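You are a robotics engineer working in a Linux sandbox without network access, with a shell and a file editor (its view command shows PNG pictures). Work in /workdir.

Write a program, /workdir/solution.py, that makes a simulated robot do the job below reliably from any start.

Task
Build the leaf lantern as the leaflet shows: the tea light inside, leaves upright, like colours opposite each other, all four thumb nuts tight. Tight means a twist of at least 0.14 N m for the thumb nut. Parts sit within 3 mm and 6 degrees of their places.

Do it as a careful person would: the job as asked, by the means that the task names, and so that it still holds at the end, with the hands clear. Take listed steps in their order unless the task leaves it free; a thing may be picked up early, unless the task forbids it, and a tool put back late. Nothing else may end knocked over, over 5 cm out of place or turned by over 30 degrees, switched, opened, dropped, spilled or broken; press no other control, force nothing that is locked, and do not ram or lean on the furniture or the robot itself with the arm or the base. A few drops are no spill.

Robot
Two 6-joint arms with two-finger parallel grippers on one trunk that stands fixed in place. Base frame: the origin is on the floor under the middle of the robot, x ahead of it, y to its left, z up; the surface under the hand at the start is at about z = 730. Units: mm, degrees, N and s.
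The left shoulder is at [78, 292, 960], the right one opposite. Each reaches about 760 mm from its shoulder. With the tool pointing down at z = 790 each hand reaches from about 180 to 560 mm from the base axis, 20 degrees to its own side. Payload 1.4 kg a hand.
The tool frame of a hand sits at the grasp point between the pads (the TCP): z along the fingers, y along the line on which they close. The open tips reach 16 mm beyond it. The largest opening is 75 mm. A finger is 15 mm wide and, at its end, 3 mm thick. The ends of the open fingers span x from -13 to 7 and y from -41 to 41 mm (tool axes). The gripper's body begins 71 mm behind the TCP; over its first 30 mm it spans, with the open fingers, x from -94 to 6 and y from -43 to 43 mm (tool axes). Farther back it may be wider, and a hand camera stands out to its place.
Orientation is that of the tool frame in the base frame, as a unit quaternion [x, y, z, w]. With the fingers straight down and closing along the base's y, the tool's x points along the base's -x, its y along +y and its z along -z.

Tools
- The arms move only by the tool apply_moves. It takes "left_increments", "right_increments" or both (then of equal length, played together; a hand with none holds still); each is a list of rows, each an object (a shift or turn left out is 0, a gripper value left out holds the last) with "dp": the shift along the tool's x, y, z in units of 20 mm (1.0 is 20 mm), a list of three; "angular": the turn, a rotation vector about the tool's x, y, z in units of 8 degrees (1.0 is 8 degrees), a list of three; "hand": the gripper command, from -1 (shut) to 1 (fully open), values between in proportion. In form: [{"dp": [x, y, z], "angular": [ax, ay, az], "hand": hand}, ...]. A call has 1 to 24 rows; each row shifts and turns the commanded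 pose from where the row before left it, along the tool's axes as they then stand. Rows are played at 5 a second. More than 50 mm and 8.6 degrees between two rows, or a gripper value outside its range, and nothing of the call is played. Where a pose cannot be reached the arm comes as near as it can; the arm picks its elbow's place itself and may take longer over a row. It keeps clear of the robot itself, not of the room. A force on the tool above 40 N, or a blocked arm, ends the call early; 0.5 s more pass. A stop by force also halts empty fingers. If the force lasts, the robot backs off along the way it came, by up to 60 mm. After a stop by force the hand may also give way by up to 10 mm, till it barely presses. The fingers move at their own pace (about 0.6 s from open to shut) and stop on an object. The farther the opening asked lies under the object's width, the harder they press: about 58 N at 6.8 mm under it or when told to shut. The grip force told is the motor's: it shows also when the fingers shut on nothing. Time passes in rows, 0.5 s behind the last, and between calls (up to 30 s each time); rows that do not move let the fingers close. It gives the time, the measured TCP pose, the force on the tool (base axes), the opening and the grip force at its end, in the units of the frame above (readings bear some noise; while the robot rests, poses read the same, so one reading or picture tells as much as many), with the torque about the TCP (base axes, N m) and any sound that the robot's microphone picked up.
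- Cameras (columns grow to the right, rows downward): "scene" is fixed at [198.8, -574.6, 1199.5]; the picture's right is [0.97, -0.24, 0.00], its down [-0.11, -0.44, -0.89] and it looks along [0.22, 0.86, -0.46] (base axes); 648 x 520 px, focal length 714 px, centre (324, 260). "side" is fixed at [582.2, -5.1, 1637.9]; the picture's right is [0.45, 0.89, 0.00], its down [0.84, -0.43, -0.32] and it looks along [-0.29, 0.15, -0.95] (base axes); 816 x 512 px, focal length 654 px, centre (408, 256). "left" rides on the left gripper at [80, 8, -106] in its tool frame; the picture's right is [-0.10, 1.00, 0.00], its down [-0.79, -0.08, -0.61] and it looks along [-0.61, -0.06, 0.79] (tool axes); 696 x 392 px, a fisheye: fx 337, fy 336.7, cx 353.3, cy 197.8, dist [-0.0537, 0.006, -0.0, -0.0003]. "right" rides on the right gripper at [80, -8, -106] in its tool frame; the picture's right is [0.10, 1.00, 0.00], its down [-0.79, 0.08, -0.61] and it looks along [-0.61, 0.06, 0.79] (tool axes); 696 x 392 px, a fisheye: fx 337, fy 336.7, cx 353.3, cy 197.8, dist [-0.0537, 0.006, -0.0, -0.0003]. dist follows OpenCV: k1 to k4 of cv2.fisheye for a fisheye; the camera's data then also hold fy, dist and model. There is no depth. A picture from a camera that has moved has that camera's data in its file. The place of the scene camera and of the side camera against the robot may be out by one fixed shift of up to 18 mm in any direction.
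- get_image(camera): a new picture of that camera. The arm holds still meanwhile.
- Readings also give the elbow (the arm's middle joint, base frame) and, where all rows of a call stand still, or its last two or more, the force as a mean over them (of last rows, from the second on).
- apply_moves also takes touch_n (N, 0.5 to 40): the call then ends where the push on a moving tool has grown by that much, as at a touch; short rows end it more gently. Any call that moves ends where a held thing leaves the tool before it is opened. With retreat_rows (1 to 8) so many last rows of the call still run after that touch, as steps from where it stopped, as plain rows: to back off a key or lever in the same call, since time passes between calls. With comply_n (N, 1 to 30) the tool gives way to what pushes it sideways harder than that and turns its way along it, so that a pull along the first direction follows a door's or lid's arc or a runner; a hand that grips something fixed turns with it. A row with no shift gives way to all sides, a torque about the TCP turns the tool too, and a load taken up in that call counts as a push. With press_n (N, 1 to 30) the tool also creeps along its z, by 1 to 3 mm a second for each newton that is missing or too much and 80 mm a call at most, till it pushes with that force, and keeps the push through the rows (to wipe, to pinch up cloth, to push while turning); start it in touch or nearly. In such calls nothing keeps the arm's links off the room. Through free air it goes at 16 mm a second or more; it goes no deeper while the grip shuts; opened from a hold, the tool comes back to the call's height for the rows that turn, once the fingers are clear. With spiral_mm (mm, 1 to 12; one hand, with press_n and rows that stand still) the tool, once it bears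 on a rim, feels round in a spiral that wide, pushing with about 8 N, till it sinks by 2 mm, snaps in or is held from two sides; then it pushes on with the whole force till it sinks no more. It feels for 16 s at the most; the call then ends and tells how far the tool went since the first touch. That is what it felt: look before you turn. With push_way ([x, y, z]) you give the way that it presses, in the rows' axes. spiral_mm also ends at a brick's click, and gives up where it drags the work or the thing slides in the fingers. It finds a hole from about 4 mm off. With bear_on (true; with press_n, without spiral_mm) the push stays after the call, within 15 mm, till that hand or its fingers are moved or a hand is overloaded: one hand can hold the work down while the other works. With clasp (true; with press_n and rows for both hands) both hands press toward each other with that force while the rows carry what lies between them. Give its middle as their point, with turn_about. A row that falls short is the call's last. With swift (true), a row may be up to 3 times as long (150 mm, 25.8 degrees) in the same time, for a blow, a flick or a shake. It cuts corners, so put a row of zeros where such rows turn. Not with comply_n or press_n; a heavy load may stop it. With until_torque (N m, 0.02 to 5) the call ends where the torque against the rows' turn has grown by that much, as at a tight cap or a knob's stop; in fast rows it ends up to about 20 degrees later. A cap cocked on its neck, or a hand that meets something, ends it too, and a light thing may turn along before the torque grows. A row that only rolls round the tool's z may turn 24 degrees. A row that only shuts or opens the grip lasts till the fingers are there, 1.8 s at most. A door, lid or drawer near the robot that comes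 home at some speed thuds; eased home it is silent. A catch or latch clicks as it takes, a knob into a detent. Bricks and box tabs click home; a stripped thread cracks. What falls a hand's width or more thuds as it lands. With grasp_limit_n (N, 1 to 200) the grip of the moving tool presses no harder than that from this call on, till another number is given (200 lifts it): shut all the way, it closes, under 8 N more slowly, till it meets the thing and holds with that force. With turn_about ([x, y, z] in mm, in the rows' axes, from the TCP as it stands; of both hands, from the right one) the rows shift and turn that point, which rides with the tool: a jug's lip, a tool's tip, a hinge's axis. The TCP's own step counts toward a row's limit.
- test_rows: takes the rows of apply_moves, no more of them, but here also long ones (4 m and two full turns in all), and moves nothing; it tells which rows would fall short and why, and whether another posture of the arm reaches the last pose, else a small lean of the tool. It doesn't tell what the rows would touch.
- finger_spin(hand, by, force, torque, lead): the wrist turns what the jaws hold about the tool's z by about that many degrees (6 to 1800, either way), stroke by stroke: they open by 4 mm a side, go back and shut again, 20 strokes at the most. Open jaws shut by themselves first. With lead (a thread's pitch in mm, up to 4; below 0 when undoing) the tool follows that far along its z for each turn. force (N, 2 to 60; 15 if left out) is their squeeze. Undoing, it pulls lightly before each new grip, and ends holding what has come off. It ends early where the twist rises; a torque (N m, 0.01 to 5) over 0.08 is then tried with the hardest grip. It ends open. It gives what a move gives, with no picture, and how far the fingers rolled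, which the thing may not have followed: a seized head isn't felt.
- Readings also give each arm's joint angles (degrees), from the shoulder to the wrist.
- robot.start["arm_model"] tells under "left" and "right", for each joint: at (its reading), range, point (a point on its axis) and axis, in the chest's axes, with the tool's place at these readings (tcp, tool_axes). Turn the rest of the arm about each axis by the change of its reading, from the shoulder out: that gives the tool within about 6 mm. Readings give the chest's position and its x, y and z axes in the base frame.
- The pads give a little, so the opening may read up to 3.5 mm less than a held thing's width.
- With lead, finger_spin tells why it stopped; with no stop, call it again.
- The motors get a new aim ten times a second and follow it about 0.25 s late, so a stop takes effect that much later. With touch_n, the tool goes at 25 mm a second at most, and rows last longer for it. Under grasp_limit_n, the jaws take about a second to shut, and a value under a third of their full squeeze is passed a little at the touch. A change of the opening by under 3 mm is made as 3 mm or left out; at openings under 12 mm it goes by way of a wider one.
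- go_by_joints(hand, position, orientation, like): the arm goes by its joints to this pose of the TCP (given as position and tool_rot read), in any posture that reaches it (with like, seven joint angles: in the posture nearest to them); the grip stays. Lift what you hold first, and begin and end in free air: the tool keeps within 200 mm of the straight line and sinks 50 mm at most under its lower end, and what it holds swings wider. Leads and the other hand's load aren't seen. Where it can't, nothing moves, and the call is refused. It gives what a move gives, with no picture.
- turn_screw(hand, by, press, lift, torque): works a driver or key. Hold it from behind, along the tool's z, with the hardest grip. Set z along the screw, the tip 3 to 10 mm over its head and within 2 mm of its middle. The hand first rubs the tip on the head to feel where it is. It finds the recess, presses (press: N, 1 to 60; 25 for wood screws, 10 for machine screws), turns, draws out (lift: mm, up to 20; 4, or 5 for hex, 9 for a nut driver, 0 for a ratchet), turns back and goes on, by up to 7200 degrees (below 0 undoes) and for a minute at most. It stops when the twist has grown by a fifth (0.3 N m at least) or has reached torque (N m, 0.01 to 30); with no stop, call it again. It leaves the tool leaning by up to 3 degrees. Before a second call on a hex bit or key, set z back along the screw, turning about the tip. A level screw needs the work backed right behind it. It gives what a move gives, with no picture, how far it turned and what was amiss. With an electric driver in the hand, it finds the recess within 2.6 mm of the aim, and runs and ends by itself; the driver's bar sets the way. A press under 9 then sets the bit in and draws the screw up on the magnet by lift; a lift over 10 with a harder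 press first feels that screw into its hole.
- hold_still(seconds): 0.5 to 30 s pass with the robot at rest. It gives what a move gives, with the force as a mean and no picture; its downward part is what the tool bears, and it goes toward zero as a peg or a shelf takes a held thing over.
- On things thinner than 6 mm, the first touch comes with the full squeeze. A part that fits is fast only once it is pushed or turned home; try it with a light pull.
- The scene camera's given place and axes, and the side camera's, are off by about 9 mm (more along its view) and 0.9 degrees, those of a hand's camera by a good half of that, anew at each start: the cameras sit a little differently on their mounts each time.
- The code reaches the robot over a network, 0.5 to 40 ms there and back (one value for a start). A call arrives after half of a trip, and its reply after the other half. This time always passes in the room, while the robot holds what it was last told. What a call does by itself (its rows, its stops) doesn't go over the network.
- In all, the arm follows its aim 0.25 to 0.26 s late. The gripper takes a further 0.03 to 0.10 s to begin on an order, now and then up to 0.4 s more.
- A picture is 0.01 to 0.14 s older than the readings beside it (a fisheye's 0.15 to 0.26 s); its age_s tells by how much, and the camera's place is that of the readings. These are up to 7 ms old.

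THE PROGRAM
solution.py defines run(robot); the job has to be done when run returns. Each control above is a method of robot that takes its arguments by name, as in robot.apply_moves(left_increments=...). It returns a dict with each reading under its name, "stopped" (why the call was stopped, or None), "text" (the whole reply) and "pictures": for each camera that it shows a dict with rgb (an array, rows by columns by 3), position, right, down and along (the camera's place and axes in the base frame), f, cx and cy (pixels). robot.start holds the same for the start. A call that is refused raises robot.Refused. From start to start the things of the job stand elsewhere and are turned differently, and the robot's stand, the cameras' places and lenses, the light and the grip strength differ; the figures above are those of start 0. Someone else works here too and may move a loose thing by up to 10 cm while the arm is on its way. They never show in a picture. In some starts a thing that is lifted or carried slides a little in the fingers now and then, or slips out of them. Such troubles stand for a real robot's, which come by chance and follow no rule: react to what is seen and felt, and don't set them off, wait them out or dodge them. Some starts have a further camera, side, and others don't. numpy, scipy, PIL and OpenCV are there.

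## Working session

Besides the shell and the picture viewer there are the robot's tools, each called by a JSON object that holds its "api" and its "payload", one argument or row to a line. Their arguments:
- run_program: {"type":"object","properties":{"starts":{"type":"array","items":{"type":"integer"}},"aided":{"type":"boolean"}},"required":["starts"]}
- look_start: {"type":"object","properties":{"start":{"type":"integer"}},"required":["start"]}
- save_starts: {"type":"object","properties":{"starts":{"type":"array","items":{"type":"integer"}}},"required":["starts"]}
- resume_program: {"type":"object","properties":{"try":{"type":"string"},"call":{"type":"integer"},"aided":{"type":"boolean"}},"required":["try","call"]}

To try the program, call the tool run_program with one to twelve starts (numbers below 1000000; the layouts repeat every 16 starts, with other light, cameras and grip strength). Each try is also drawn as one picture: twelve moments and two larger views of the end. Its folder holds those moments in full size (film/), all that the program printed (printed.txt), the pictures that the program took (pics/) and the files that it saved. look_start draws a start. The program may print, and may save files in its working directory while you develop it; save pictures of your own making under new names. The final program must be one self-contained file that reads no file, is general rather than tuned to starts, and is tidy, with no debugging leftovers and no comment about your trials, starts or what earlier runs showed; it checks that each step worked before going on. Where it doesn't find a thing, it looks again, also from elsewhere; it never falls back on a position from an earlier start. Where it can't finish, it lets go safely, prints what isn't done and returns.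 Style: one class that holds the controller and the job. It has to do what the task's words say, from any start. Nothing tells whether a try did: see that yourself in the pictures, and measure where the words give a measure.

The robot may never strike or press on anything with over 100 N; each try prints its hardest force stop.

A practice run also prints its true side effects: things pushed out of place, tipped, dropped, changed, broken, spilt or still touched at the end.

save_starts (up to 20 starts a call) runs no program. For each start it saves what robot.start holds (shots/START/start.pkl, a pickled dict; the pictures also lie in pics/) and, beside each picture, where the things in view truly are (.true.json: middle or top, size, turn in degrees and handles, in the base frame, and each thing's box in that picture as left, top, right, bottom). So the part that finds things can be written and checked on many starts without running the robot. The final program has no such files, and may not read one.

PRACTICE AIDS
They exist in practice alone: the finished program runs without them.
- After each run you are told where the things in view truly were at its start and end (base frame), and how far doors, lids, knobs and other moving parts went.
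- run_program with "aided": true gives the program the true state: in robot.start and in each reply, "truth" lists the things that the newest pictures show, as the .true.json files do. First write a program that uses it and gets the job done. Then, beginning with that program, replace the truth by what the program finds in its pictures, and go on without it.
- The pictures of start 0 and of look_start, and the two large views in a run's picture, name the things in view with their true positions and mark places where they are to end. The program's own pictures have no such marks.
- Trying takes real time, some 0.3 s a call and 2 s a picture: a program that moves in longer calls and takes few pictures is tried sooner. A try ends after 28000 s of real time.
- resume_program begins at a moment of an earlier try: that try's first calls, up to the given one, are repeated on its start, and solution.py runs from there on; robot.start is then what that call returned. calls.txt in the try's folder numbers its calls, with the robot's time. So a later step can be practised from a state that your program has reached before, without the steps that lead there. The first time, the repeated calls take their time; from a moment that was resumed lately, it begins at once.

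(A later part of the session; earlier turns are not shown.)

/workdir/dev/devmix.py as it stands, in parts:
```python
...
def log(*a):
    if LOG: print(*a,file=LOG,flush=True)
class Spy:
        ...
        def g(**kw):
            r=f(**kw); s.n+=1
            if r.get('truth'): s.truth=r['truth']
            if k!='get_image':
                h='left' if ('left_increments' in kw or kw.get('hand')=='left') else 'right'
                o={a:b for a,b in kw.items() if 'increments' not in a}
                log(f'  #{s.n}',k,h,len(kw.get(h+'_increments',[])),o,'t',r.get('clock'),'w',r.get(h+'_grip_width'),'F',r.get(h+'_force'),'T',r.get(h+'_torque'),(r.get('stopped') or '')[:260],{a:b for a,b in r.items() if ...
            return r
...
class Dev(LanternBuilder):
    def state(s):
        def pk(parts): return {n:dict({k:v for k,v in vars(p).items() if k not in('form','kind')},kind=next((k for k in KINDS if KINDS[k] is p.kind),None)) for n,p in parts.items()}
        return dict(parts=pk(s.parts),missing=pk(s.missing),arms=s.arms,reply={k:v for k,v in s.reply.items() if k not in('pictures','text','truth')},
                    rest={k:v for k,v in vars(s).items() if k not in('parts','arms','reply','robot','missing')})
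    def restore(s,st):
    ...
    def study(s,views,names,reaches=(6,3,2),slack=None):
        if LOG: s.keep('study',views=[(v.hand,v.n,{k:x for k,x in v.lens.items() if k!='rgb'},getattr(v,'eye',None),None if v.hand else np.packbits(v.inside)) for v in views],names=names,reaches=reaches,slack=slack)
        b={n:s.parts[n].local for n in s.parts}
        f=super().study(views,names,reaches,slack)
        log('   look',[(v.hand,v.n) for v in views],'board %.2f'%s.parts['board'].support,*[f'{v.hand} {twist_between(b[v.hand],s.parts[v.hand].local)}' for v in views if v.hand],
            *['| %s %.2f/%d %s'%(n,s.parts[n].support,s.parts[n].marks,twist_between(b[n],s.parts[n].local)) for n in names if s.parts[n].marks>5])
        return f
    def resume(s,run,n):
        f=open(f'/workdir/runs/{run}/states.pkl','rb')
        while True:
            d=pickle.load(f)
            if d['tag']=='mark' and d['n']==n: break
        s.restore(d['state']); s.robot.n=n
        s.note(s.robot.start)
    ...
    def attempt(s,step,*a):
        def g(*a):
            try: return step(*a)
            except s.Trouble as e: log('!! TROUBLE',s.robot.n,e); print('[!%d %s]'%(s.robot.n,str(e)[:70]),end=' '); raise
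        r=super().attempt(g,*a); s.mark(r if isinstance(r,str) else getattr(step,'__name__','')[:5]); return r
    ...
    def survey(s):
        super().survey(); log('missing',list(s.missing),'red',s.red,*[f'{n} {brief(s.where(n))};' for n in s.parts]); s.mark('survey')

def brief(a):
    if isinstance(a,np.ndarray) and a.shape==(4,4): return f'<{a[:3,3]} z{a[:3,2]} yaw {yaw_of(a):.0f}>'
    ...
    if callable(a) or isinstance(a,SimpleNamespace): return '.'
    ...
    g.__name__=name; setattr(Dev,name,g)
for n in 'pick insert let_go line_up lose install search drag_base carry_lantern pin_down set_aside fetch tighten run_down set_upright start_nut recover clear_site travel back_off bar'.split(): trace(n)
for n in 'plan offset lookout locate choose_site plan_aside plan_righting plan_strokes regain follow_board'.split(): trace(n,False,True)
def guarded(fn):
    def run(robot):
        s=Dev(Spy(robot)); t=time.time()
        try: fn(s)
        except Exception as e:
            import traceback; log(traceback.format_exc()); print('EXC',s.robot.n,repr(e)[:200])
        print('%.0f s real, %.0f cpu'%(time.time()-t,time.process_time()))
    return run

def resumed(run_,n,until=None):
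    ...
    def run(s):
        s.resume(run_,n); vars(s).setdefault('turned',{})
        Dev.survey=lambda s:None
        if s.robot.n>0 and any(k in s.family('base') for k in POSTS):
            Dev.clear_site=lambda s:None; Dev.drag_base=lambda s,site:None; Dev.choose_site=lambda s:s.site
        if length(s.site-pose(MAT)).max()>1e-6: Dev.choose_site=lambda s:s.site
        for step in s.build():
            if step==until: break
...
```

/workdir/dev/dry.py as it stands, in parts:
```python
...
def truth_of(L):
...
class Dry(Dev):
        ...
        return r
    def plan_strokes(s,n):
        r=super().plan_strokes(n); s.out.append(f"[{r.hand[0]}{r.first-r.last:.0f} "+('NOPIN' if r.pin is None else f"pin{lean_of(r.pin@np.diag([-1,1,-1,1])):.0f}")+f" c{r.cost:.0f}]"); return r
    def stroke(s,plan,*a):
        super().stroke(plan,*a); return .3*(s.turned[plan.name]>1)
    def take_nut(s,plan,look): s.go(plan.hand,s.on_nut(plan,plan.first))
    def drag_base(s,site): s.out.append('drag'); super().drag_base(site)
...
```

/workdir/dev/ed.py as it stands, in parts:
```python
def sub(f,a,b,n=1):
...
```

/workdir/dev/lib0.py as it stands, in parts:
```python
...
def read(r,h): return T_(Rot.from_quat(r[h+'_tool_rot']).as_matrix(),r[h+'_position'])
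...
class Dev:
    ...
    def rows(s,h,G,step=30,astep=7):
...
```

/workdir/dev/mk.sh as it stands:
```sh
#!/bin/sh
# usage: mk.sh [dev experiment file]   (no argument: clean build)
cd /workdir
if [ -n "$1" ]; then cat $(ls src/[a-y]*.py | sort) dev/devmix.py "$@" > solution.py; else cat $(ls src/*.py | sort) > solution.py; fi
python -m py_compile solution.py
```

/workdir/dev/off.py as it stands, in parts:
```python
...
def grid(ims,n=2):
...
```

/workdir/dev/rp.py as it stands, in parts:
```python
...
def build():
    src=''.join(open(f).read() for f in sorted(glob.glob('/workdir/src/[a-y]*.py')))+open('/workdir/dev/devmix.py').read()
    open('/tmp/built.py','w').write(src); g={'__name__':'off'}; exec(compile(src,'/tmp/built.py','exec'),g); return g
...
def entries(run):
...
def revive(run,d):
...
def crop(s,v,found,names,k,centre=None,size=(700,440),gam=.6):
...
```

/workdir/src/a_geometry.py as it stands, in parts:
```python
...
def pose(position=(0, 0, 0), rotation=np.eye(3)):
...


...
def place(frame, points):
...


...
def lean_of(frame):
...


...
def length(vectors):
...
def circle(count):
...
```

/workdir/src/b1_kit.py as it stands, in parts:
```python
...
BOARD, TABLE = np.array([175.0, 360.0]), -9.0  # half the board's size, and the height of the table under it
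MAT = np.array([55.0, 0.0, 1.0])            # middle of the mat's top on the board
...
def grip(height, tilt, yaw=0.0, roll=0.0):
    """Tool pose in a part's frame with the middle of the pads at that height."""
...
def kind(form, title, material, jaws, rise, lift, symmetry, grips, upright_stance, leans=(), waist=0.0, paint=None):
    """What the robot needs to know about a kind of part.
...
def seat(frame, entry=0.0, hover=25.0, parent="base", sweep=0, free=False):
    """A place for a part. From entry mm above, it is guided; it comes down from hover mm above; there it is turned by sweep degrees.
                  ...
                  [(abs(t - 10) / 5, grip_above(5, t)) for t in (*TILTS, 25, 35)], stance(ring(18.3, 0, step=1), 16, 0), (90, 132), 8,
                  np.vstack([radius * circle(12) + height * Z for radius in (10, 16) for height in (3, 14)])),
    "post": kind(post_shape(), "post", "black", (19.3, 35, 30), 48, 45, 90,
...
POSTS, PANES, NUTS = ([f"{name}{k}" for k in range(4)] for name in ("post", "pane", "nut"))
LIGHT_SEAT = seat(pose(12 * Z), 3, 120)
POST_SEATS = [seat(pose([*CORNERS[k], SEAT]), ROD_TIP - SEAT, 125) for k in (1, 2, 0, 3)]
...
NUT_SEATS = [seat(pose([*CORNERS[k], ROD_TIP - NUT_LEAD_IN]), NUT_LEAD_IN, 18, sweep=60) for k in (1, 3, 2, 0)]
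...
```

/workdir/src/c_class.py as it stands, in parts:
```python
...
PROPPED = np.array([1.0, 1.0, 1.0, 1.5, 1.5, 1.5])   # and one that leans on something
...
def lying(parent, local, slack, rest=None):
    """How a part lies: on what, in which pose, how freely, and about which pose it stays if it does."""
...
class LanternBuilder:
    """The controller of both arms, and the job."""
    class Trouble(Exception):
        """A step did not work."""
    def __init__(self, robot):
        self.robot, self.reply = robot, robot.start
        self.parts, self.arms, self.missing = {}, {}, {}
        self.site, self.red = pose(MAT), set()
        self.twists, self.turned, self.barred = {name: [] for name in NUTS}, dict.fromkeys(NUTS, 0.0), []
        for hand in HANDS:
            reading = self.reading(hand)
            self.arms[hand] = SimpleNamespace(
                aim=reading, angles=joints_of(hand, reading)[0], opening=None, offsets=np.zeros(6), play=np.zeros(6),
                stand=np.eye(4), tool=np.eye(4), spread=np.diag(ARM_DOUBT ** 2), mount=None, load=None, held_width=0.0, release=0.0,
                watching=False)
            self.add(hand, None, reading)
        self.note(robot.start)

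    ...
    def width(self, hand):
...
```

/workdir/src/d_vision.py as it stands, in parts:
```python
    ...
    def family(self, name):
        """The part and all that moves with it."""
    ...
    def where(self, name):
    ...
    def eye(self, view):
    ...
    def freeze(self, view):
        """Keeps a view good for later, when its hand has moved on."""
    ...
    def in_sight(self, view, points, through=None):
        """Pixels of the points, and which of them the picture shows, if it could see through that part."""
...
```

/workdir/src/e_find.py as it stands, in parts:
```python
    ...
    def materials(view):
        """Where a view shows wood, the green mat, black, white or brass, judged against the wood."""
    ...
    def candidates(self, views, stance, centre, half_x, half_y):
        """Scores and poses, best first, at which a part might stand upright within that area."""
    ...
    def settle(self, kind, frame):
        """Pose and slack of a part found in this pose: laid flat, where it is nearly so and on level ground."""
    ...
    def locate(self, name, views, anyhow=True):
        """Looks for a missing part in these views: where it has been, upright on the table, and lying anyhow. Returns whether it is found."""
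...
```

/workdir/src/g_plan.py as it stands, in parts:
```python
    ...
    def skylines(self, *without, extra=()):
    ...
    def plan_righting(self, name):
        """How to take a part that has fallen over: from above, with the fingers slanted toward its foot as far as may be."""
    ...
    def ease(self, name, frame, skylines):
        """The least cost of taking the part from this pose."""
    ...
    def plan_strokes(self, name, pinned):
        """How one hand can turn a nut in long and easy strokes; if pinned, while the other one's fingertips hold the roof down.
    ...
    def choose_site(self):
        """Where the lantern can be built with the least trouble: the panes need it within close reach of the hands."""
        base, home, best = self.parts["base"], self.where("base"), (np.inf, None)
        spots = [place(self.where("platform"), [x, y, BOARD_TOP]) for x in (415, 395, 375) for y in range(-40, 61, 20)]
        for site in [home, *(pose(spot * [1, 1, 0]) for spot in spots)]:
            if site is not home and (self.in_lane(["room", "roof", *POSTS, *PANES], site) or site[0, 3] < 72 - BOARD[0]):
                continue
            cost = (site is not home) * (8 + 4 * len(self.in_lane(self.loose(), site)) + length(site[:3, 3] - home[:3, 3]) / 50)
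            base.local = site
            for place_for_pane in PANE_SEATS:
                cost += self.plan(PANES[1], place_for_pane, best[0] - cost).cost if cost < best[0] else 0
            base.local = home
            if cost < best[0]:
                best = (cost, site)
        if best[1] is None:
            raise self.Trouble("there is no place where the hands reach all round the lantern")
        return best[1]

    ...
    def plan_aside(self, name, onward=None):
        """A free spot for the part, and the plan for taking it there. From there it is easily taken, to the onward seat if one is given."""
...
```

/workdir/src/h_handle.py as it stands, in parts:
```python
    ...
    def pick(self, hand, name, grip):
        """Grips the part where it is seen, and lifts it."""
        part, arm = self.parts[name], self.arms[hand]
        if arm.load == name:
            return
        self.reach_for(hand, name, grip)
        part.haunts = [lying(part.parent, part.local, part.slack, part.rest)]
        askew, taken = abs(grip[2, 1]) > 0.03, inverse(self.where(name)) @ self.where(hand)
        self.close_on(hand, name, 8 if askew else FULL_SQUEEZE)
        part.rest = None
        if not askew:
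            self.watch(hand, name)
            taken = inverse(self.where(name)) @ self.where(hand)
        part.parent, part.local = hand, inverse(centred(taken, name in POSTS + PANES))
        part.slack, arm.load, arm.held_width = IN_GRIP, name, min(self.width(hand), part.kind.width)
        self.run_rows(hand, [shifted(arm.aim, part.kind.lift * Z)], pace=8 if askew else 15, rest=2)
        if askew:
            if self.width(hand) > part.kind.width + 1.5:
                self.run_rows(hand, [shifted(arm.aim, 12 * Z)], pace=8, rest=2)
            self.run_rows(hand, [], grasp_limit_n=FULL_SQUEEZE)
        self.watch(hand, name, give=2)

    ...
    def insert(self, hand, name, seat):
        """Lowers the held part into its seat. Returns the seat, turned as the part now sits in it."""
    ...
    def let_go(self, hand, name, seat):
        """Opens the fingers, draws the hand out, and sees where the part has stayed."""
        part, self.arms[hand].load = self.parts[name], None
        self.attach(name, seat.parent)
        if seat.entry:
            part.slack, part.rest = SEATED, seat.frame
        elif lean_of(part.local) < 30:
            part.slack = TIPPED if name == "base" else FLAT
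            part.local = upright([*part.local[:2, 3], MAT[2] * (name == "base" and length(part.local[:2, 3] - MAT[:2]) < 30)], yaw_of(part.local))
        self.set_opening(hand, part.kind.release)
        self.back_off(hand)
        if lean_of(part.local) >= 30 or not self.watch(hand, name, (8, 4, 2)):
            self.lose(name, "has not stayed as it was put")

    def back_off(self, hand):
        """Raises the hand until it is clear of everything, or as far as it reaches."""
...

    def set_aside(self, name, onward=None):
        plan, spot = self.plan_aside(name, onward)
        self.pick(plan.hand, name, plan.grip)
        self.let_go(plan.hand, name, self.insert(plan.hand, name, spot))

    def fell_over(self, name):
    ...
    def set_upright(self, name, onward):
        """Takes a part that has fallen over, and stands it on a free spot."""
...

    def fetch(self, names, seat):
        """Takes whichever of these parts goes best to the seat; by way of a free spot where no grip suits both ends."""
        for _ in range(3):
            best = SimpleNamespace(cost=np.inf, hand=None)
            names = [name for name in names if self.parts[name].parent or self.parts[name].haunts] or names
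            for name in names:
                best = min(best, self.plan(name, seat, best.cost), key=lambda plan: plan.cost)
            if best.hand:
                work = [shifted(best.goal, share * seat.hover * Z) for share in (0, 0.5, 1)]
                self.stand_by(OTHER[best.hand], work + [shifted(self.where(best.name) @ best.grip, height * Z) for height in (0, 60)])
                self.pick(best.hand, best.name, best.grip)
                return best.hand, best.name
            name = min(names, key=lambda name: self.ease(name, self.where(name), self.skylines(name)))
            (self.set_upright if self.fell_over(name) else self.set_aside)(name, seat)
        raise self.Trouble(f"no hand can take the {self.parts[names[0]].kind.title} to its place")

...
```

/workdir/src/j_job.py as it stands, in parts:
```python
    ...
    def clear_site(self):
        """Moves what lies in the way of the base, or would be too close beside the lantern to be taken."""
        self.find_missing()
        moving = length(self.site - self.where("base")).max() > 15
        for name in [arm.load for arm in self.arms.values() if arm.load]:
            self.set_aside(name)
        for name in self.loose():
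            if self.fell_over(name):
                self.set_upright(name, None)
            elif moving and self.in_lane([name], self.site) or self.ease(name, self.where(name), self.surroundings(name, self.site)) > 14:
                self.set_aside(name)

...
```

```bash
cd /workdir; cat > /tmp/e3.py <<'E'
import sys; sys.path.insert(0,'/workdir/dev')
from ed import sub
H='h_handle.py'
sub(H,'''MAT[2] * (name == "base" and length(part.local[:2, 3] - MAT[:2]) < 30)]''','''0 if seat.free else seat.frame[2, 3]]''')
sub(H,'''            names = [name for name in names if self.parts[name].parent or self.parts[name].haunts] or names
''','''            names = [self.handled] if self.handled in names else names
''')
sub(H,'''        part.haunts = [lying(part.parent, part.local, part.slack, part.rest)]
        askew''','''        self.handled, part.haunts = name, [lying(part.parent, part.local, part.slack, part.rest)]
        askew''')
sub('c_class.py','self.site, self.red = pose(MAT), set()','self.site, self.red, self.handled = pose(MAT), set(), None')
sub('dev/devmix.py',"s.resume(run_,n); vars(s).setdefault('turned',{})","s.resume(run_,n); s.turned=dict(dict.fromkeys(NUTS,0.),**s.turned); s.twists=dict({k:[] for k in NUTS},**s.twists)")
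E
python /tmp/e3.py; cat > dev/fd.py <<'E'
"""finder offline: fd.py RUN FROM count [out]"""
from rp import *
def gather(run,n0,count):
    views=[]
    for d in entries(run):
        if d['tag']=='study' and d['n']>n0 and d['names']==['base'] and d['state']['missing']:
            s,v=revive(run,d); s.study(v,d['names'],d['reaches']); views.append(s.freeze(v[0]))
            if len(views)==count: break
    for k,x in dict(handled=None,barred=[]).items(): vars(s).setdefault(k,x)
    return s,views
if __name__=='__main__':
    s,views=gather(sys.argv[1],int(sys.argv[2]),int(sys.argv[3])); name=list(s.missing)[0]; kind=s.missing[name].kind
    f0=s.fit
    def fit(views,priors,names,reaches):
        p=s.parts[name]; a=p.local; r=f0(views,priors,names,reaches); out.append((p.support,p.marks,place(a,kind.middle),lean_of(a),place(s.where(name),kind.middle),lean_of(s.where(name)))); return r
    out=[]; s.fit=fit; t=time.time(); ok=s.locate(name,views); print(name,ok,'%.1fs'%(time.time()-t),len(out),ok and (brief(s.where(name)),s.parts[name].slack))
    for k,o in sorted(enumerate(out),key=lambda e:-e[1][0])[:6]: print(k,'%.2f/%d'%o[:2],o[2].round(),'%.0f'%o[3],o[4].round(1),'%.0f'%o[5])
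    s.fit=f0
    if len(sys.argv)>4:
        c=place(s.where(name),kind.middle) if ok else s.missing[name].lost_at
        cv2.imwrite(sys.argv[4],grid([crop(s,v,None,[name] if ok else [],5 if kind.small else 2,c,(500,340)) for v in views[:6]],3 if len(views)>4 else 2))
    if ok and s.fell_over(name):
        t=time.time()
        try: p=s.plan_righting(name); print(brief(p),'tilt %.0f'%np.degrees(np.arctan2(-p.grip[2,0],-p.grip[2,2])),'%.1fs'%(time.time()-t))
        except s.Trouble as e: print(e)
E
cd dev; python fd.py 021_start38 245 4 ../v/a.png; python fd.py 021_start14 90 4 ../v/b.png; python fd.py 021_start12 207 4; python -c "
import cv2,numpy as np; cv2.imwrite('../v/a.png',np.vstack([cv2.imread('../v/a.png'),cv2.imread('../v/b.png')]))"
```

```text
post1 True 3.9s 28 ('<[-17.84 147.15  11.14] z[ 0.53 -0.83  0.15] yaw 32>', array([1. , 1. , 1. , 1.5, 1.5, 1.5]))
11 0.85/325 [  5. 109.  18.] 81 [  8.8 105.5  18.9] 81
4 0.85/324 [ 11. 102.  18.] 80 [  8.8 105.5  18.9] 81
21 0.71/300 [  1. 115.  18.] 94 [  3.9 113.1  17.5] 81
15 0.66/297 [ -2. 122.  15.] 95 [ -1.8 122.1  15.8] 99
8 0.63/314 [14. 95. 21.] 82 [14.9 96.1 20.7] 81
5 0.62/300 [  4. 112.  17.] 97 [  4.6 110.7  19.4] 100
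{cost=16.86 hand=left frame=<[35.43 63.95 26.6 ] z[-0.53  0.83 -0.15] yaw 90> grip=<[ 5.73  0.   80.02] z[-0.82 -0.   -0.57] yaw 180>} tilt -55 0.4s
nut3 True 1.9s 13 ('<[-104.57  -30.07    0.07] z[0. 0. 1.] yaw 92>', array([1.03, 1.03, 0.02, 0.01, 0.01, 1.  ]))
8 0.85/235 [-105.  -30.    7.] 0 [-104.6  -30.1    7.1] 0
0 0.85/238 [-104.  -30.    7.] 0 [-104.6  -30.1    7.1] 0
2 0.84/13 [  16. -217.    7.] 0 [  16.4 -216.2    5.6] 3
3 0.78/29 [  -8. -217.    7.] 0 [  -7.1 -216.4    5.5] 5
12 0.56/230 [-106.  -31.   10.] 90 [-105.7  -32.5   10.4] 90
7 0.56/234 [-106.  -30.   10.] 90 [-107.1  -31.4   10.4] 90
post3 True 1.9s 5 ('<[-49.81 315.41  12.  ] z[-0. -0.  1.] yaw 91>', array([1.15, 1.15, 0.02, 0.01, 0.01, 1.  ]))
4 0.62/302 [-51. 315.  62.] 0 [-49.8 315.4  62. ] 0
0 0.23/225 [ 63. 359.  50.] 0 [ 62.  358.8  52.4] 3
1 0.21/223 [ 30. 308.  50.] 0 [ 28.2 308.5  50. ] 0
3 0.16/72 [115.  22.  51.] 0 [118.2  20.7  51. ] 0
2 0.14/128 [ 55. 118.  50.] 0 [ 55.4 119.6  50. ] 0
```

View /workdir/v/a.png

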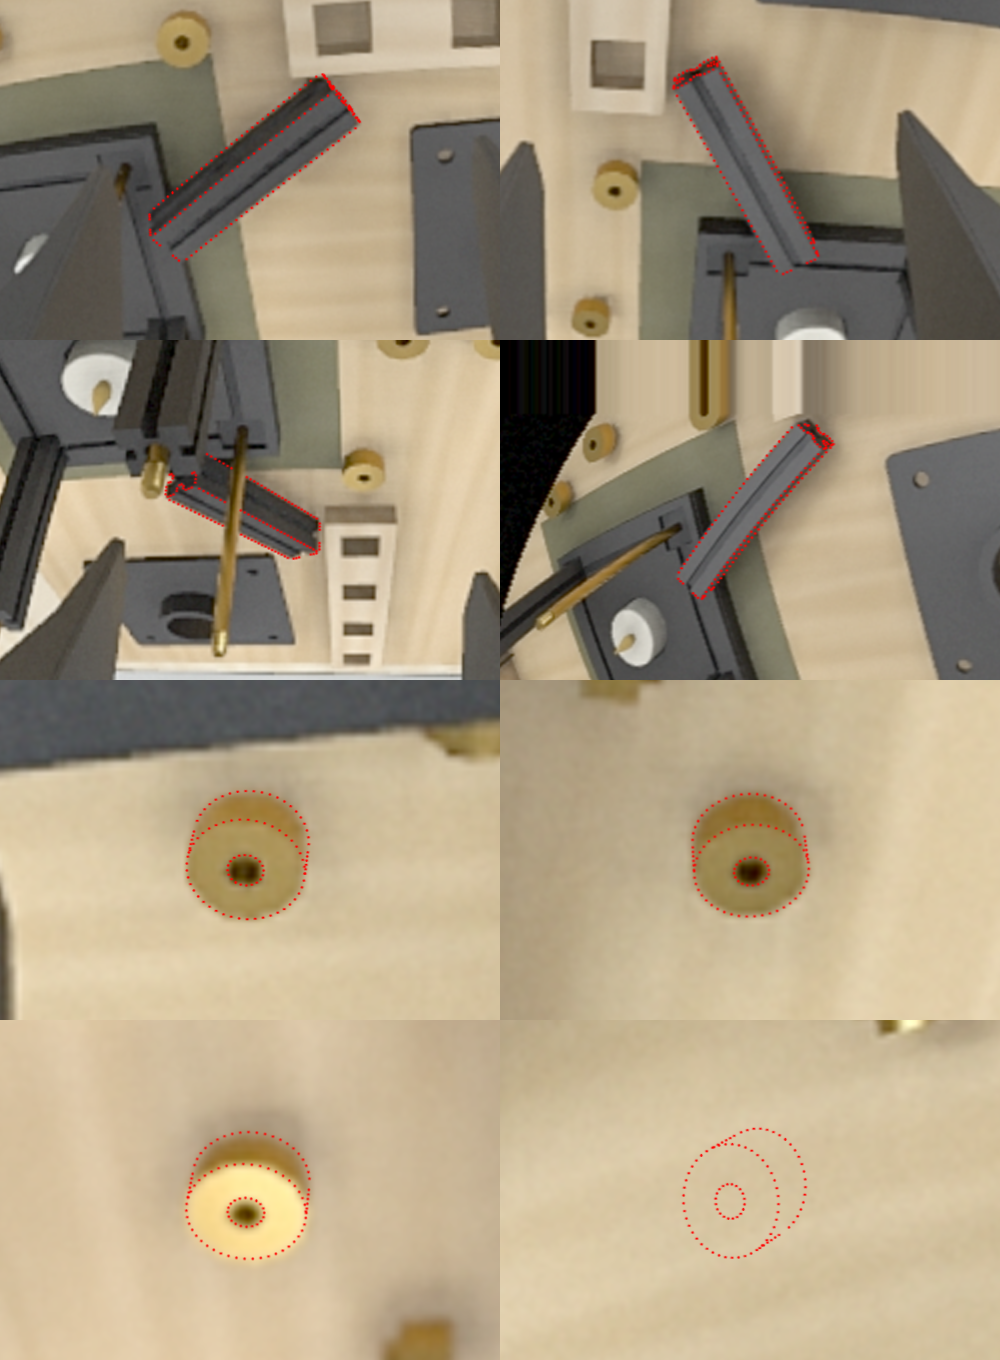

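```bash
cd /workdir/dev; grep -m1 "^missing" ../runs/021_start14/log.txt | tr ';' '\n' | grep -E "nut|missing" | cut -c1-100; grep -E "TROUBLE|<< locate|>> pick" ../runs/021_start14/log.txt | head -24 | cut -c1-100; python - <<'E'
from fd import *
s,v=gather('021_start14',90,3)
print([(n,s.where(n)[:2,3].round()) for n in s.parts if 'nut' in n])
E
```

```text
missing [] red {'pane3', 'pane0'} left <[-58.09 396.21 230.56] z[ 0.01 -0.02 -1.  ] yaw 179>
 nut0 <[ -54.97 -107.93   -0.01] z[0. 0. 1.] yaw -0>
 nut1 <[-104.93  -29.84   -0.  ] z[0. 0. 1.] yaw 0>
 nut2 <[-52.02  91.03  -0.  ] z[-0. -0.  1.] yaw -0>
 nut3 <[-49.1    8.08  -0.01] z[ 0. -0.  1.] yaw -0>
<< locate roof True 6.9s
<< locate dome True 2.5s
<< locate light True 3.0s
<< locate nut0 True 3.4s
<< locate nut1 True 3.3s
<< locate nut2 True 3.3s
<< locate nut3 True 3.2s
>> pick left light <[ 0.    2.96 22.67] z[-0.   -0.42 -0.91] yaw 90>
>> pick right nut0 <[-0.   -1.22 21.06] z[ 0.    0.17 -0.98] yaw -90>
!! TROUBLE 68 the thumb nut is not where it was
<< locate nut0 True 0.3s
>> pick left nut3 <[ 0.    1.22 21.06] z[-0.   -0.17 -0.98] yaw 90>
!! TROUBLE 90 the thumb nut slipped out of the fingers
<< locate nut3 True 0.2s
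>> pick right base <[-51.69 -51.69  96.58] z[ 0.24  0.24 -0.94] yaw -135>
>> pick right post0 <[-0.   -2.96 76.34] z[ 0.    0.42 -0.91] yaw -90>
>> pick left post1 <[ 0.    2.39 76.58] z[-0.   -0.34 -0.94] yaw 90>
>> pick left post3 <[-0.   -2.39 76.58] z[ 0.    0.34 -0.94] yaw -90>
>> pick left post2 <[-1.81  0.   76.76] z[ 0.26  0.   -0.97] yaw 180>
>> pick right pane0 <[-1.81  0.   92.76] z[ 0.26  0.   -0.97] yaw 180>
>> pick right pane1 <[-1.81  0.   92.76] z[ 0.26  0.   -0.97] yaw 180>
>> pick right pane2 <[-1.81  0.   92.76] z[ 0.26  0.   -0.97] yaw 180>
>> pick right pane3 <[-1.81  0.   92.76] z[ 0.26  0.   -0.97] yaw 180>
>> pick left roof <[-1.69  1.69 25.8 ] z[ 0.24 -0.24 -0.94] yaw 135>
[('nut1', array([-105.,  -30.])), ('nut2', array([-52.,  91.])), ('nut0', array([-145., -115.]))]
```

```bash
cd /workdir/dev; python fd.py 021_start14 90 3 ../v/a.png; python fd.py 021_start38 245 3;  python fd.py 021_start21 500 4; python fd.py 021_start19 669 3; python fd.py 021_start38 36 3
```

```text
nut3 True 2.5s 28 ('<[-124.44   15.22   10.44] z[-1. -0. -0.] yaw -90>', array([1.25, 0.02, 1.25, 0.01, 1.  , 0.01]))
4 0.96/73 [-131.   14.   10.] 90 [-131.6   15.1   10.4] 90
8 0.96/96 [-131.   16.   10.] 90 [-131.5   15.2   10.4] 90
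3 0.92/13 [-29. 251.   7.] 0 [-28.3 248.9   5.8] 10
0 0.78/24 [  2. 141.   7.] 0 [  3.1 141.2   7. ] 0
22 0.61/70 [205.   4.  48.] 90 [203.4   2.3  49.5] 90
17 0.59/63 [204.   2.  48.] 90 [203.    0.2  50.2] 85
{cost=33.62 hand=left frame=<[-124.44   15.22   10.44] z[-1. -0. -0.] yaw -171> grip=<[8.95 0.   6.04] z[-0.91  0.    0.42] yaw 0>} tilt -115 0.4s
post1 True 3.3s 28 ('<[-17.8  147.17  11.05] z[ 0.53 -0.83  0.16] yaw 32>', array([1. , 1. , 1. , 1.5, 1.5, 1.5]))
4 0.88/243 [ 10. 102.  18.] 83 [  8.8 105.6  18.8] 81
8 0.88/243 [ 10. 104.  17.] 98 [  8.8 105.6  18.8] 99
12 0.67/226 [16. 94. 20.] 100 [15.8 94.6 20.9] 99
21 0.61/228 [ 12. 106.  13.] 92 [ 10.8 105.9  14.3] 88
24 0.59/242 [  3. 110.  17.] 93 [  6.5 108.6  18.8] 85
18 0.58/215 [21. 79. 24.] 100 [24.1 81.  23.8] 100
{cost=16.90 hand=left frame=<[35.43 63.95 26.57] z[-0.53  0.83 -0.16] yaw 89> grip=<[ 5.81 -0.01 80.  ] z[-0.82 -0.   -0.57] yaw 180>} tilt -55 0.4s
pane3 False 2.9s 24 False
15 0.52/133 [ 183. -114.   84.] 123 [ 184.5 -111.9   83.4] 128
19 0.43/166 [ 172. -116.   79.] 52 [ 172.1 -116.9   78.8] 53
7 0.42/158 [ 176. -115.   76.] 61 [ 177.  -114.8   77.4] 59
14 0.39/176 [ 181. -115.   74.] 103 [ 180.8 -113.5   72.9] 104
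18 0.39/127 [ 187. -108.   91.] 55 [ 189.1 -106.7   92. ] 55
4 0.38/174 [ 188. -112.   76.] 92 [ 188.8 -111.2   75.1] 91
nut3 True 1.2s 7 ('<[-141.69  155.61   -0.01] z[-0. -0.  1.] yaw 0>', array([1.  , 1.  , 0.02, 0.01, 0.01, 1.  ]))
0 0.93/166 [-142.  156.    7.] 0 [-141.7  155.6    7. ] 0
4 0.92/165 [-142.  156.    7.] 0 [-141.7  155.6    7. ] 0
1 0.89/13 [  -5. -214.    7.] 0 [  -6.8 -214.2    5.8] 2
5 0.41/157 [-141.  154.   10.] 90 [-139.1  155.    10.4] 90
6 0.38/164 [-140.  155.   10.] 90 [-140.   155.9   10.4] 90
3 0.33/46 [145. -54.   7.] 0 [144.3 -53.    7.2] 5
light True 2.2s 28 ('<[-121.53  135.36    0.02] z[0. 0. 1.] yaw 5>', array([1.  , 1.  , 0.02, 0.01, 0.01, 1.  ]))
2 1.00/5 [-23. 224.  16.] 0 [-24.  223.7  15.6] 8
0 0.83/131 [-121.  135.   16.] 0 [-121.5  135.4   16.5] 0
3 0.63/7 [-20. 231.  16.] 0 [-22.1 230.   15.2] 2
1 0.48/34 [-25. 174.  16.] 0 [-23.  171.6  17.7] 3
18 0.39/73 [-81. 425.   5.] 132 [-81.6 423.1   0.4] 132
24 0.38/72 [-74. 425.   5.] 132 [-74.5 423.2   0.3] 132
```

View /workdir/v/a.png

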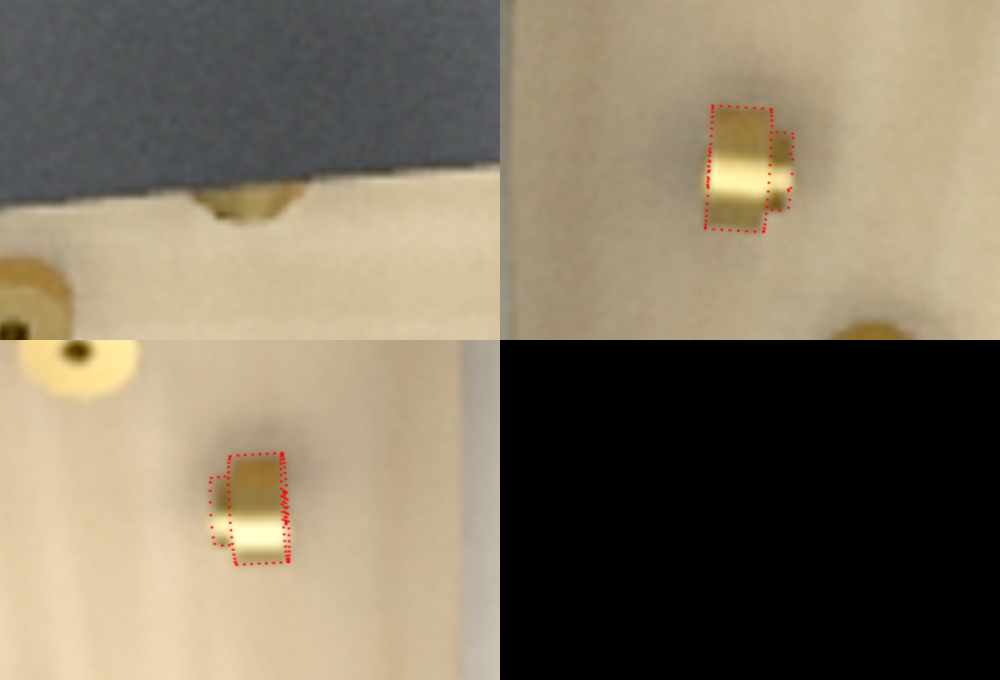

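```bash
cd /workdir/dev; cat > sv.py <<'E'
from rp import *
import re
for run in sys.argv[1:]:
  for R in sorted(glob.glob(f'/workdir/runs/{run}*')):
    run=os.path.basename(R)
    if not os.path.exists(R+'/states.pkl'): continue
    for d in entries(run):
        if d['tag']=='study' and len(d['views'])>6: break
    else: continue
    s,views=revive(run,d); old={}
    for n in ('roof','dome','light',*NUTS):
        if n in s.parts: old[n]=s.where(n); s.missing[n]=s.parts.pop(n)
    o=[]
    for n in list(s.missing):
        ok=s.locate(n,views,False)
        if ok:
            p=s.parts[n]; sh=[s.materials(v)[p.kind.material] for v in views]; si=[s.in_sight(v,place(s.where(n),p.kind.paint),n) for v in views]
            c=np.concatenate([im[tuple(px[k].round().astype(int).T[::-1])] for im,(px,k) in zip(sh,si)])
            s.fit(views,{n:(p.local,np.eye(6)*1e-4)},[n],(2,))
            o.append('%s d%.1f s%.2f c%.2f'%(n,min(length((s.where(n)-f)[:3,3]) for f in old.values()),p.support,c.mean()))
        else: o.append(n+' MISSING')
    print(run,*o,sep='|',flush=True)
E
(python sv.py 021 > /tmp/s1.txt &  python sv.py 020 013 > /tmp/s2.txt; wait); cat /tmp/s1.txt /tmp/s2.txt
```

```text
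021_start12|roof d0.0 s0.84 c0.85|dome d0.0 s0.86 c0.93|light d6.0 s0.79 c0.58|nut0 d0.1 s0.95 c0.99|nut1 d0.0 s0.92 c1.00|nut2 d0.0 s0.91 c1.00|nut3 d0.1 s0.91 c1.00
021_start14|roof d0.0 s0.90 c0.87|dome d0.0 s0.87 c0.95|light d0.2 s0.90 c0.65|nut0 d0.0 s0.96 c1.00|nut1 d0.0 s0.94 c0.92|nut2 d0.0 s0.94 c0.96|nut3 d0.0 s0.94 c0.93
021_start17|roof d0.2 s0.89 c0.83|dome d0.0 s0.79 c0.97|light d0.1 s0.83 c0.54|nut0 d0.0 s0.96 c0.97|nut1 d0.0 s0.93 c0.99|nut2 d0.1 s0.92 c1.00|nut3 d0.1 s0.92 c0.93
021_start19|roof d0.0 s0.86 c0.86|dome d0.0 s0.88 c0.94|light d0.1 s0.83 c0.67|nut0 d0.1 s0.94 c1.00|nut1 d0.1 s0.93 c0.93|nut2 d0.0 s0.91 c1.00|nut3 d0.1 s0.90 c1.00
021_start21|roof d0.0 s0.86 c0.84|dome d0.0 s0.80 c0.91|light d0.6 s0.74 c0.72|nut0 d0.0 s0.98 c1.00|nut1 d0.0 s0.93 c1.00|nut2 d0.0 s0.91 c1.00|nut3 d0.1 s0.90 c0.93
021_start32|roof d0.0 s0.89 c0.82|dome d0.2 s0.83 c0.97|light d0.1 s0.82 c0.71|nut0 d0.1 s0.93 c1.00|nut1 d0.0 s0.92 c1.00|nut2 d0.0 s0.91 c1.00|nut3 d0.0 s0.87 c0.99
021_start38|roof d0.2 s0.91 c0.88|dome d1.7 s0.96 c0.92|light d0.2 s0.92 c0.60|nut0 d0.0 s0.98 c1.00|nut1 d0.1 s0.96 c0.89|nut2 d0.0 s0.95 c0.85|nut3 d0.0 s0.93 c0.94
021_start4|roof d0.0 s0.87 c0.83|dome d0.1 s0.82 c0.90|light d0.4 s0.81 c0.52|nut0 d0.1 s0.93 c1.00|nut1 d0.1 s0.90 c0.89|nut2 d0.1 s0.89 c0.98|nut3 d0.0 s0.87 c0.83
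020_start1|roof d0.2 s0.86 c0.83|dome d0.0 s0.81 c0.96|light d0.2 s0.81 c0.58|nut0 d0.0 s0.92 c0.99|nut1 d0.1 s0.91 c1.00|nut2 d0.0 s0.92 c0.99|nut3 d0.1 s0.91 c0.98
020_start12|roof d0.0 s0.84 c0.87|dome d0.0 s0.86 c0.93|light d5.2 s0.80 c0.58|nut0 d0.1 s0.98 c0.99|nut1 d0.1 s0.92 c1.00|nut2 d0.1 s0.91 c1.00|nut3 d0.0 s0.90 c1.00
020_start4|roof d0.0 s0.87 c0.83|dome d0.1 s0.80 c0.91|light d0.5 s0.81 c0.57|nut0 d0.1 s0.92 c0.99|nut1 d0.0 s0.90 c0.92|nut2 d0.0 s0.91 c0.95|nut3 d0.1 s0.88 c0.88
020_start6|roof d0.2 s0.91 c0.88|dome d1.4 s0.95 c0.92|light d0.1 s0.92 c0.61|nut0 d0.0 s0.96 c0.95|nut1 d0.0 s0.95 c0.99|nut2 d0.0 s0.94 c0.88|nut3 d0.0 s0.93 c0.87
```

```bash
cd /workdir/dev; python - <<'E'
from dry import *
for run,L,o,nm,tn in (('021_start12',12,(500,-28),'light','battery tea light'),('021_start38',6,(350,-28),'dome','lantern dome')):
    print([t['centre']-np.r_[o,739] for t in truth_of(L) if t['name']==tn])
    for d in entries(run):
        if d['tag']=='study' and len(d['views'])>6: break
    s,views=revive(run,d); print('old',brief(s.where(nm))); s.missing[nm]=s.parts.pop(nm); k=s.missing[nm].kind
    for sc,f in s.candidates(views,k.stance,[0,0],*(BOARD+25))[:2]: g=s.settle(k,f); print(sc,brief(f),brief(g['local']),g['slack'])
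    s.locate(nm,views,False); print(brief(s.where(nm)))
E
```

```text
[array([-185.,   27.,   13.])]
old <[-179.86   28.32   -6.67] z[-0.25  0.06  0.97] yaw 0>
0.59087956 <[137.2 303.2   0. ] z[0. 0. 1.] yaw 0> <[137.2 303.2   0. ] z[0. 0. 1.] yaw 0> [1.  1.  1.  1.5 1.5 1.5]
0.54730767 <[-185.3   27.2    0. ] z[0. 0. 1.] yaw 0> <[-185.3   27.2    0. ] z[0. 0. 1.] yaw 0> [1.  1.  1.  1.5 1.5 1.5]
<[-177.83   27.     -1.13] z[-0.43 -0.01  0.9 ] yaw 3>
[array([-101., -358.,   18.])]
old <[-102.31 -358.14   -1.69] z[ 0.05 -0.02  1.  ] yaw 0>
0.78183913 <[-101.5 -358.5    0. ] z[0. 0. 1.] yaw 0> <[-101.5 -358.5    0. ] z[0. 0. 1.] yaw 0> [1.  1.  1.  1.5 1.5 1.5]
0.54557097 <[ 66.5 246.    0. ] z[0. 0. 1.] yaw 0> <[ 66.5 246.    0. ] z[0. 0. 1.] yaw 0> [1.  1.  1.  1.5 1.5 1.5]
<[-101.43 -358.44   -0.22] z[ 0.04 -0.01  1.  ] yaw -0>
```

```bash
cd /workdir; cat > /tmp/e4.py <<'E'
import sys; sys.path.insert(0,'/workdir/dev')
from ed import sub
def cut(f,a,b,new):
    f='/workdir/src/'+f; s=open(f).read(); i=s.index(a); j=s.index(b,i) if b else len(s); open(f,'w').write(s[:i]+new+s[j:])
H='h_handle.py'
cut(H,'    def set_aside(self','    def fetch(self','''    def take_fallen(self, name):
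        part, plan = self.parts[name], self.plan_righting(name)
        part.local, part.rest, part.slack = plan.frame, plan.frame, PROPPED / 2
        self.pick(plan.hand, name, plan.grip)
        self.back_off(plan.hand)

    def set_aside(self, name, onward=None):
        """Stands a part on a free spot, from where it is easily taken."""
        plan, spot = self.plan_aside(name, onward)
        if not plan and not self.parts[name].parent:
            self.take_fallen(name)
            plan, spot = self.plan_aside(name, onward)
        if not plan:
            raise self.Trouble(f"there is no place to put the {self.parts[name].kind.title} down")
        self.pick(plan.hand, name, plan.grip)
        self.let_go(plan.hand, name, self.insert(plan.hand, name, spot))

''')
sub(H,'''            name = min(names, key=lambda name: self.ease(name, self.where(name), self.skylines(name)))
            (self.set_upright if self.fell_over(name) else self.set_aside)(name, seat)
''','''            self.set_aside(min(names, key=lambda name: self.ease(name, self.where(name), self.skylines(name))), seat)
''')
sub('g_plan.py','''        if best[1] is None:
            raise self.Trouble(f"no hand can take the {part.kind.title} from where it is")
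''','')
sub('j_job.py','''            if self.fell_over(name):
                self.set_upright(name, None)
            elif moving''','''            if moving''')
sub('b1_kit.py','np.vstack([radius * circle(12) + height * Z for radius in (10, 16) for height in (3, 14)])','np.vstack([radius * circle(12) + 15 * Z for radius in (8, 12, 16)])')
D='dev/dry.py'
sub(D,'''    def plan_strokes(s,n):
        r=super().plan_strokes(n);''','''    def plan_strokes(s,n,p):
        r=super().plan_strokes(n,p);''')
sub(D,"return .3*(s.turned[plan.name]>1)","return .4*(s.turned[plan.name]>5.7)")
sub(D,"def take_nut(s,plan,look)","def take_nut(s,plan,look=True)")
sub('dev/fd.py','s.fell_over(name)','lean_of(s.where(name))>30')
E
python /tmp/e4.py; sed -i 's/set_upright/take_fallen/' dev/devmix.py; cat >> dev/devmix.py <<'E'

class Dropper(Dev):
    """lets chosen carries end in a drop, for practice"""
    odds={}; most=1
    def __init__(s,robot):
        super().__init__(robot); s.fuse=None; s.drops={}; s.rescue=False
        s.rng=np.random.default_rng(int(abs(sum(robot.start['left_joint angles']+robot.start['right_joint angles'])*1000+robot.start['pictures']['scene']['rgb'].sum()))%2**31)
        call=robot.apply_moves
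        def moves(**k):
            h='left' if 'left_increments' in k else 'right'; rows=k[h+'_increments']
            if s.fuse is not None and s.arms[h].load:
                for i,r in enumerate(rows):
                    s.fuse-=length(np.array(r['dp']))>.2
                    if s.fuse<0:
                        s.fuse=None; w=s.width(h); log('** DROP',s.arms[h].load); print('*drop',end=' ')
                        call(**{h+'_increments':rows[:i]+[dict(r,hand=(w+6)/37.5-1)]})
                        return dict(call(**{h+'_increments':[{'hand':-1}]}),stopped='the held thing left the tool')
            return call(**k)
        robot.apply_moves=moves
    def fetch(s,names,seat):
        s.fuse=None; return super().fetch(names,seat)
    def set_aside(s,*a):
        s.rescue=True; s.fuse=None
        try: return super().set_aside(*a)
        finally: s.rescue=False
    def pick(s,hand,name,grip):
        k=name.rstrip('0123')
        if not s.rescue and name not in s.drops and s.arms[hand].load!=name:
            s.drops[name]=s.rng.random()<s.odds.get(k,0)
            if s.drops[name]: s.fuse=int(s.rng.integers(2,13))
        return super().pick(hand,name,grip)
    def let_go(s,*a): s.fuse=None; return super().let_go(*a)
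    def start_nut(s,*a): s.fuse=None; return super().start_nut(*a)
    def locate(s,name,views,*a):
        r=super().locate(name,views,*a)
        if r and not a: log('** FOUND',name,brief(s.where(name)),s.parts[name].parent,'%.2f'%s.parts[name].support); print('@%s %.0f,%.0f,%.0f L%.0f'%(name,*place(s.where(name),s.parts[name].kind.middle),lean_of(s.where(name))),end=' ')
        return r
E
sed -i 's/def guarded(fn):/def guarded(fn,cls=None):/; s/s=Dev(Spy(robot)); t=time.time()/s=(cls or Dev)(Spy(robot)); t=time.time()/' dev/devmix.py
sed -i "s/if k not in('parts','arms','reply','robot','missing')/if k not in('parts','arms','reply','robot','missing','rng')/" dev/devmix.py
cd dev; tail -12 dry.py; (python dry.py 0 12 > /tmp/d1.txt 2>&1 & python dry.py 14 5 > /tmp/d2.txt 2>&1; wait); cat /tmp/d1.txt /tmp/d2.txt | cut -c1-700
```

```text
        p=np.r_[(t['centre']-o)[:2],0]; n={'battery tea light':'light','lantern dome':'dome','lantern roof':'roof','thumb nut':f'nut{k}'}.get(t['name'])
        k+=t['name']=='thumb nut'
        if n: s.parts[n]=s.missing.pop(n); s.parts[n].local=upright(p,t['yaw']); s.parts[n].slack=FLAT
    for n in list(s.missing):
        s.out.append('guess '+n); s.parts[n]=s.missing.pop(n); s.parts[n].local=upright([-110,-130+40*len(s.missing),0]); s.parts[n].slack=FLAT
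    return s,o
if __name__=='__main__':
    for L in sys.argv[1:]:
        s,o=make(L); t=time.time()
        try: list(s.build())
        except s.Trouble: pass
        print(L,o[:2],'%.0fs'%(time.time()-t),*s.out,flush=True)
0 [350. 122.] 55s site[395.  20.] board[  45. -102.] drag ASIDE light:r0 light:r25 post3:l30 post1:l20 post0:l20 post2:l20 pane0:r30 pane1:l20 pane2:r15 pane3:r15 roof:l20 nut0:r10 [r180 NOPIN c52] nut2:l10 [l180 NOPIN c50] nut3:l40 [l180 NOPIN c51] nut1:r15 [r180 NOPIN c50] [r90 pin40 c25] [l180 pin40 c22] [l90 pin40 c25] [r180 pin40 c22] base:l20 dome:l15
12 [500. -28.] 51s site[415. -40.] board[-85. -12.] light:r30 ASIDE nut0:l10 ASIDE nut1:l10 ASIDE nut2:l10 ASIDE nut3:r10 drag post3:l45 post2:l25 post1:l25 post0:l20 pane0:r25 pane1:r20 pane2:r17r-7 pane3:r21r-15 roof:l30 nut3:r10 [r180 NOPIN c51] nut2:l10 [l180 NOPIN c51] nut1:l20 [l135 NOPIN c56] (blind) nut0:r10 [r180 NOPIN c50] [r90 pin40 c26] [l180 pin40 c23] [l90 pin40 c27] [r180 pin40 c23] base:r30 dome:r40
14 [350.  22.] 49s site[395. -40.] board[ 45. -62.] light:l25 ASIDE nut1:l10 drag (blind) post0:r25 post2:l20 post3:l20 post1:l20 pane0:r20 pane1:r15 pane2:r15 pane3:r15 roof:l20 nut2:r10 [r180 NOPIN c50] nut0:l10 [l180 NOPIN c51] nut1:l20 [l135 NOPIN c55] nut3:r15 [r180 NOPIN c50] [r90 pin40 c26] [l180 pin40 c24] [l90 pin40 c27] [r180 pin40 c23] base:r20 dome:r20
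5 [500.  22.] 51s site[415. -40.] board[-85. -62.] ASIDE nut1:r10 ASIDE nut2:l10 ASIDE nut3:l10 ASIDE dome:r10 drag light:r25 post2:l45 post3:l25 post1:l25 post0:l20 pane0:r25 pane1:r20 pane2:r30 pane3:r23r-17 roof:l20 (blind) nut2:r10 [r180 NOPIN c51] nut3:l10 [l180 NOPIN c51] nut0:l20 [l135 NOPIN c56] (blind) nut1:r0 [r180 NOPIN c50] [r90 pin40 c26] [l180 pin40 c23] [l90 pin40 c27] [r180 pin40 c23] base:r40 dome:r40
```

```bash
cd /workdir; cat > dev/x11.py <<'E'
TRIES=4
Dropper.odds=dict(light=.6,post=.7,nut=1)
_vp=LanternBuilder.viewpoints
Dropper.viewpoints=lambda s,p:_vp(s,p)[:8]
def job(s):
    def go(*a):
        try: s.attempt(*a)
        except s.Trouble as e:
            print('GIVEUP',end=' '); log('** GIVEUP')
            for n in list(s.missing): del s.missing[n]; gone.append(n)
            if s.handled in s.parts and s.handled not in s.family('base'): gone.append(s.handled)
            s.attempt(s.stand_down)
    gone=[]
    s.survey(); s.site=s.choose_site()
    if "light" in s.parts and s.plan("light", LIGHT_SEAT, 15).hand: go(s.install,['light'],LIGHT_SEAT)
    s.attempt(s.clear_site); s.attempt(s.bring_to,s.site,s.drag_base,11)
    if 'light' not in gone: go(s.install,['light'],LIGHT_SEAT)
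    for k,p in enumerate(POST_SEATS): go(s.install,[n for n in POSTS if n not in gone],p)
    for p in NUT_SEATS[1:3]: go(s.install,[n for n in NUTS if n not in gone],p)
run=guarded(job,Dropper)
E
sh dev/mk.sh dev/x11.py
```

```text
(no output)
```

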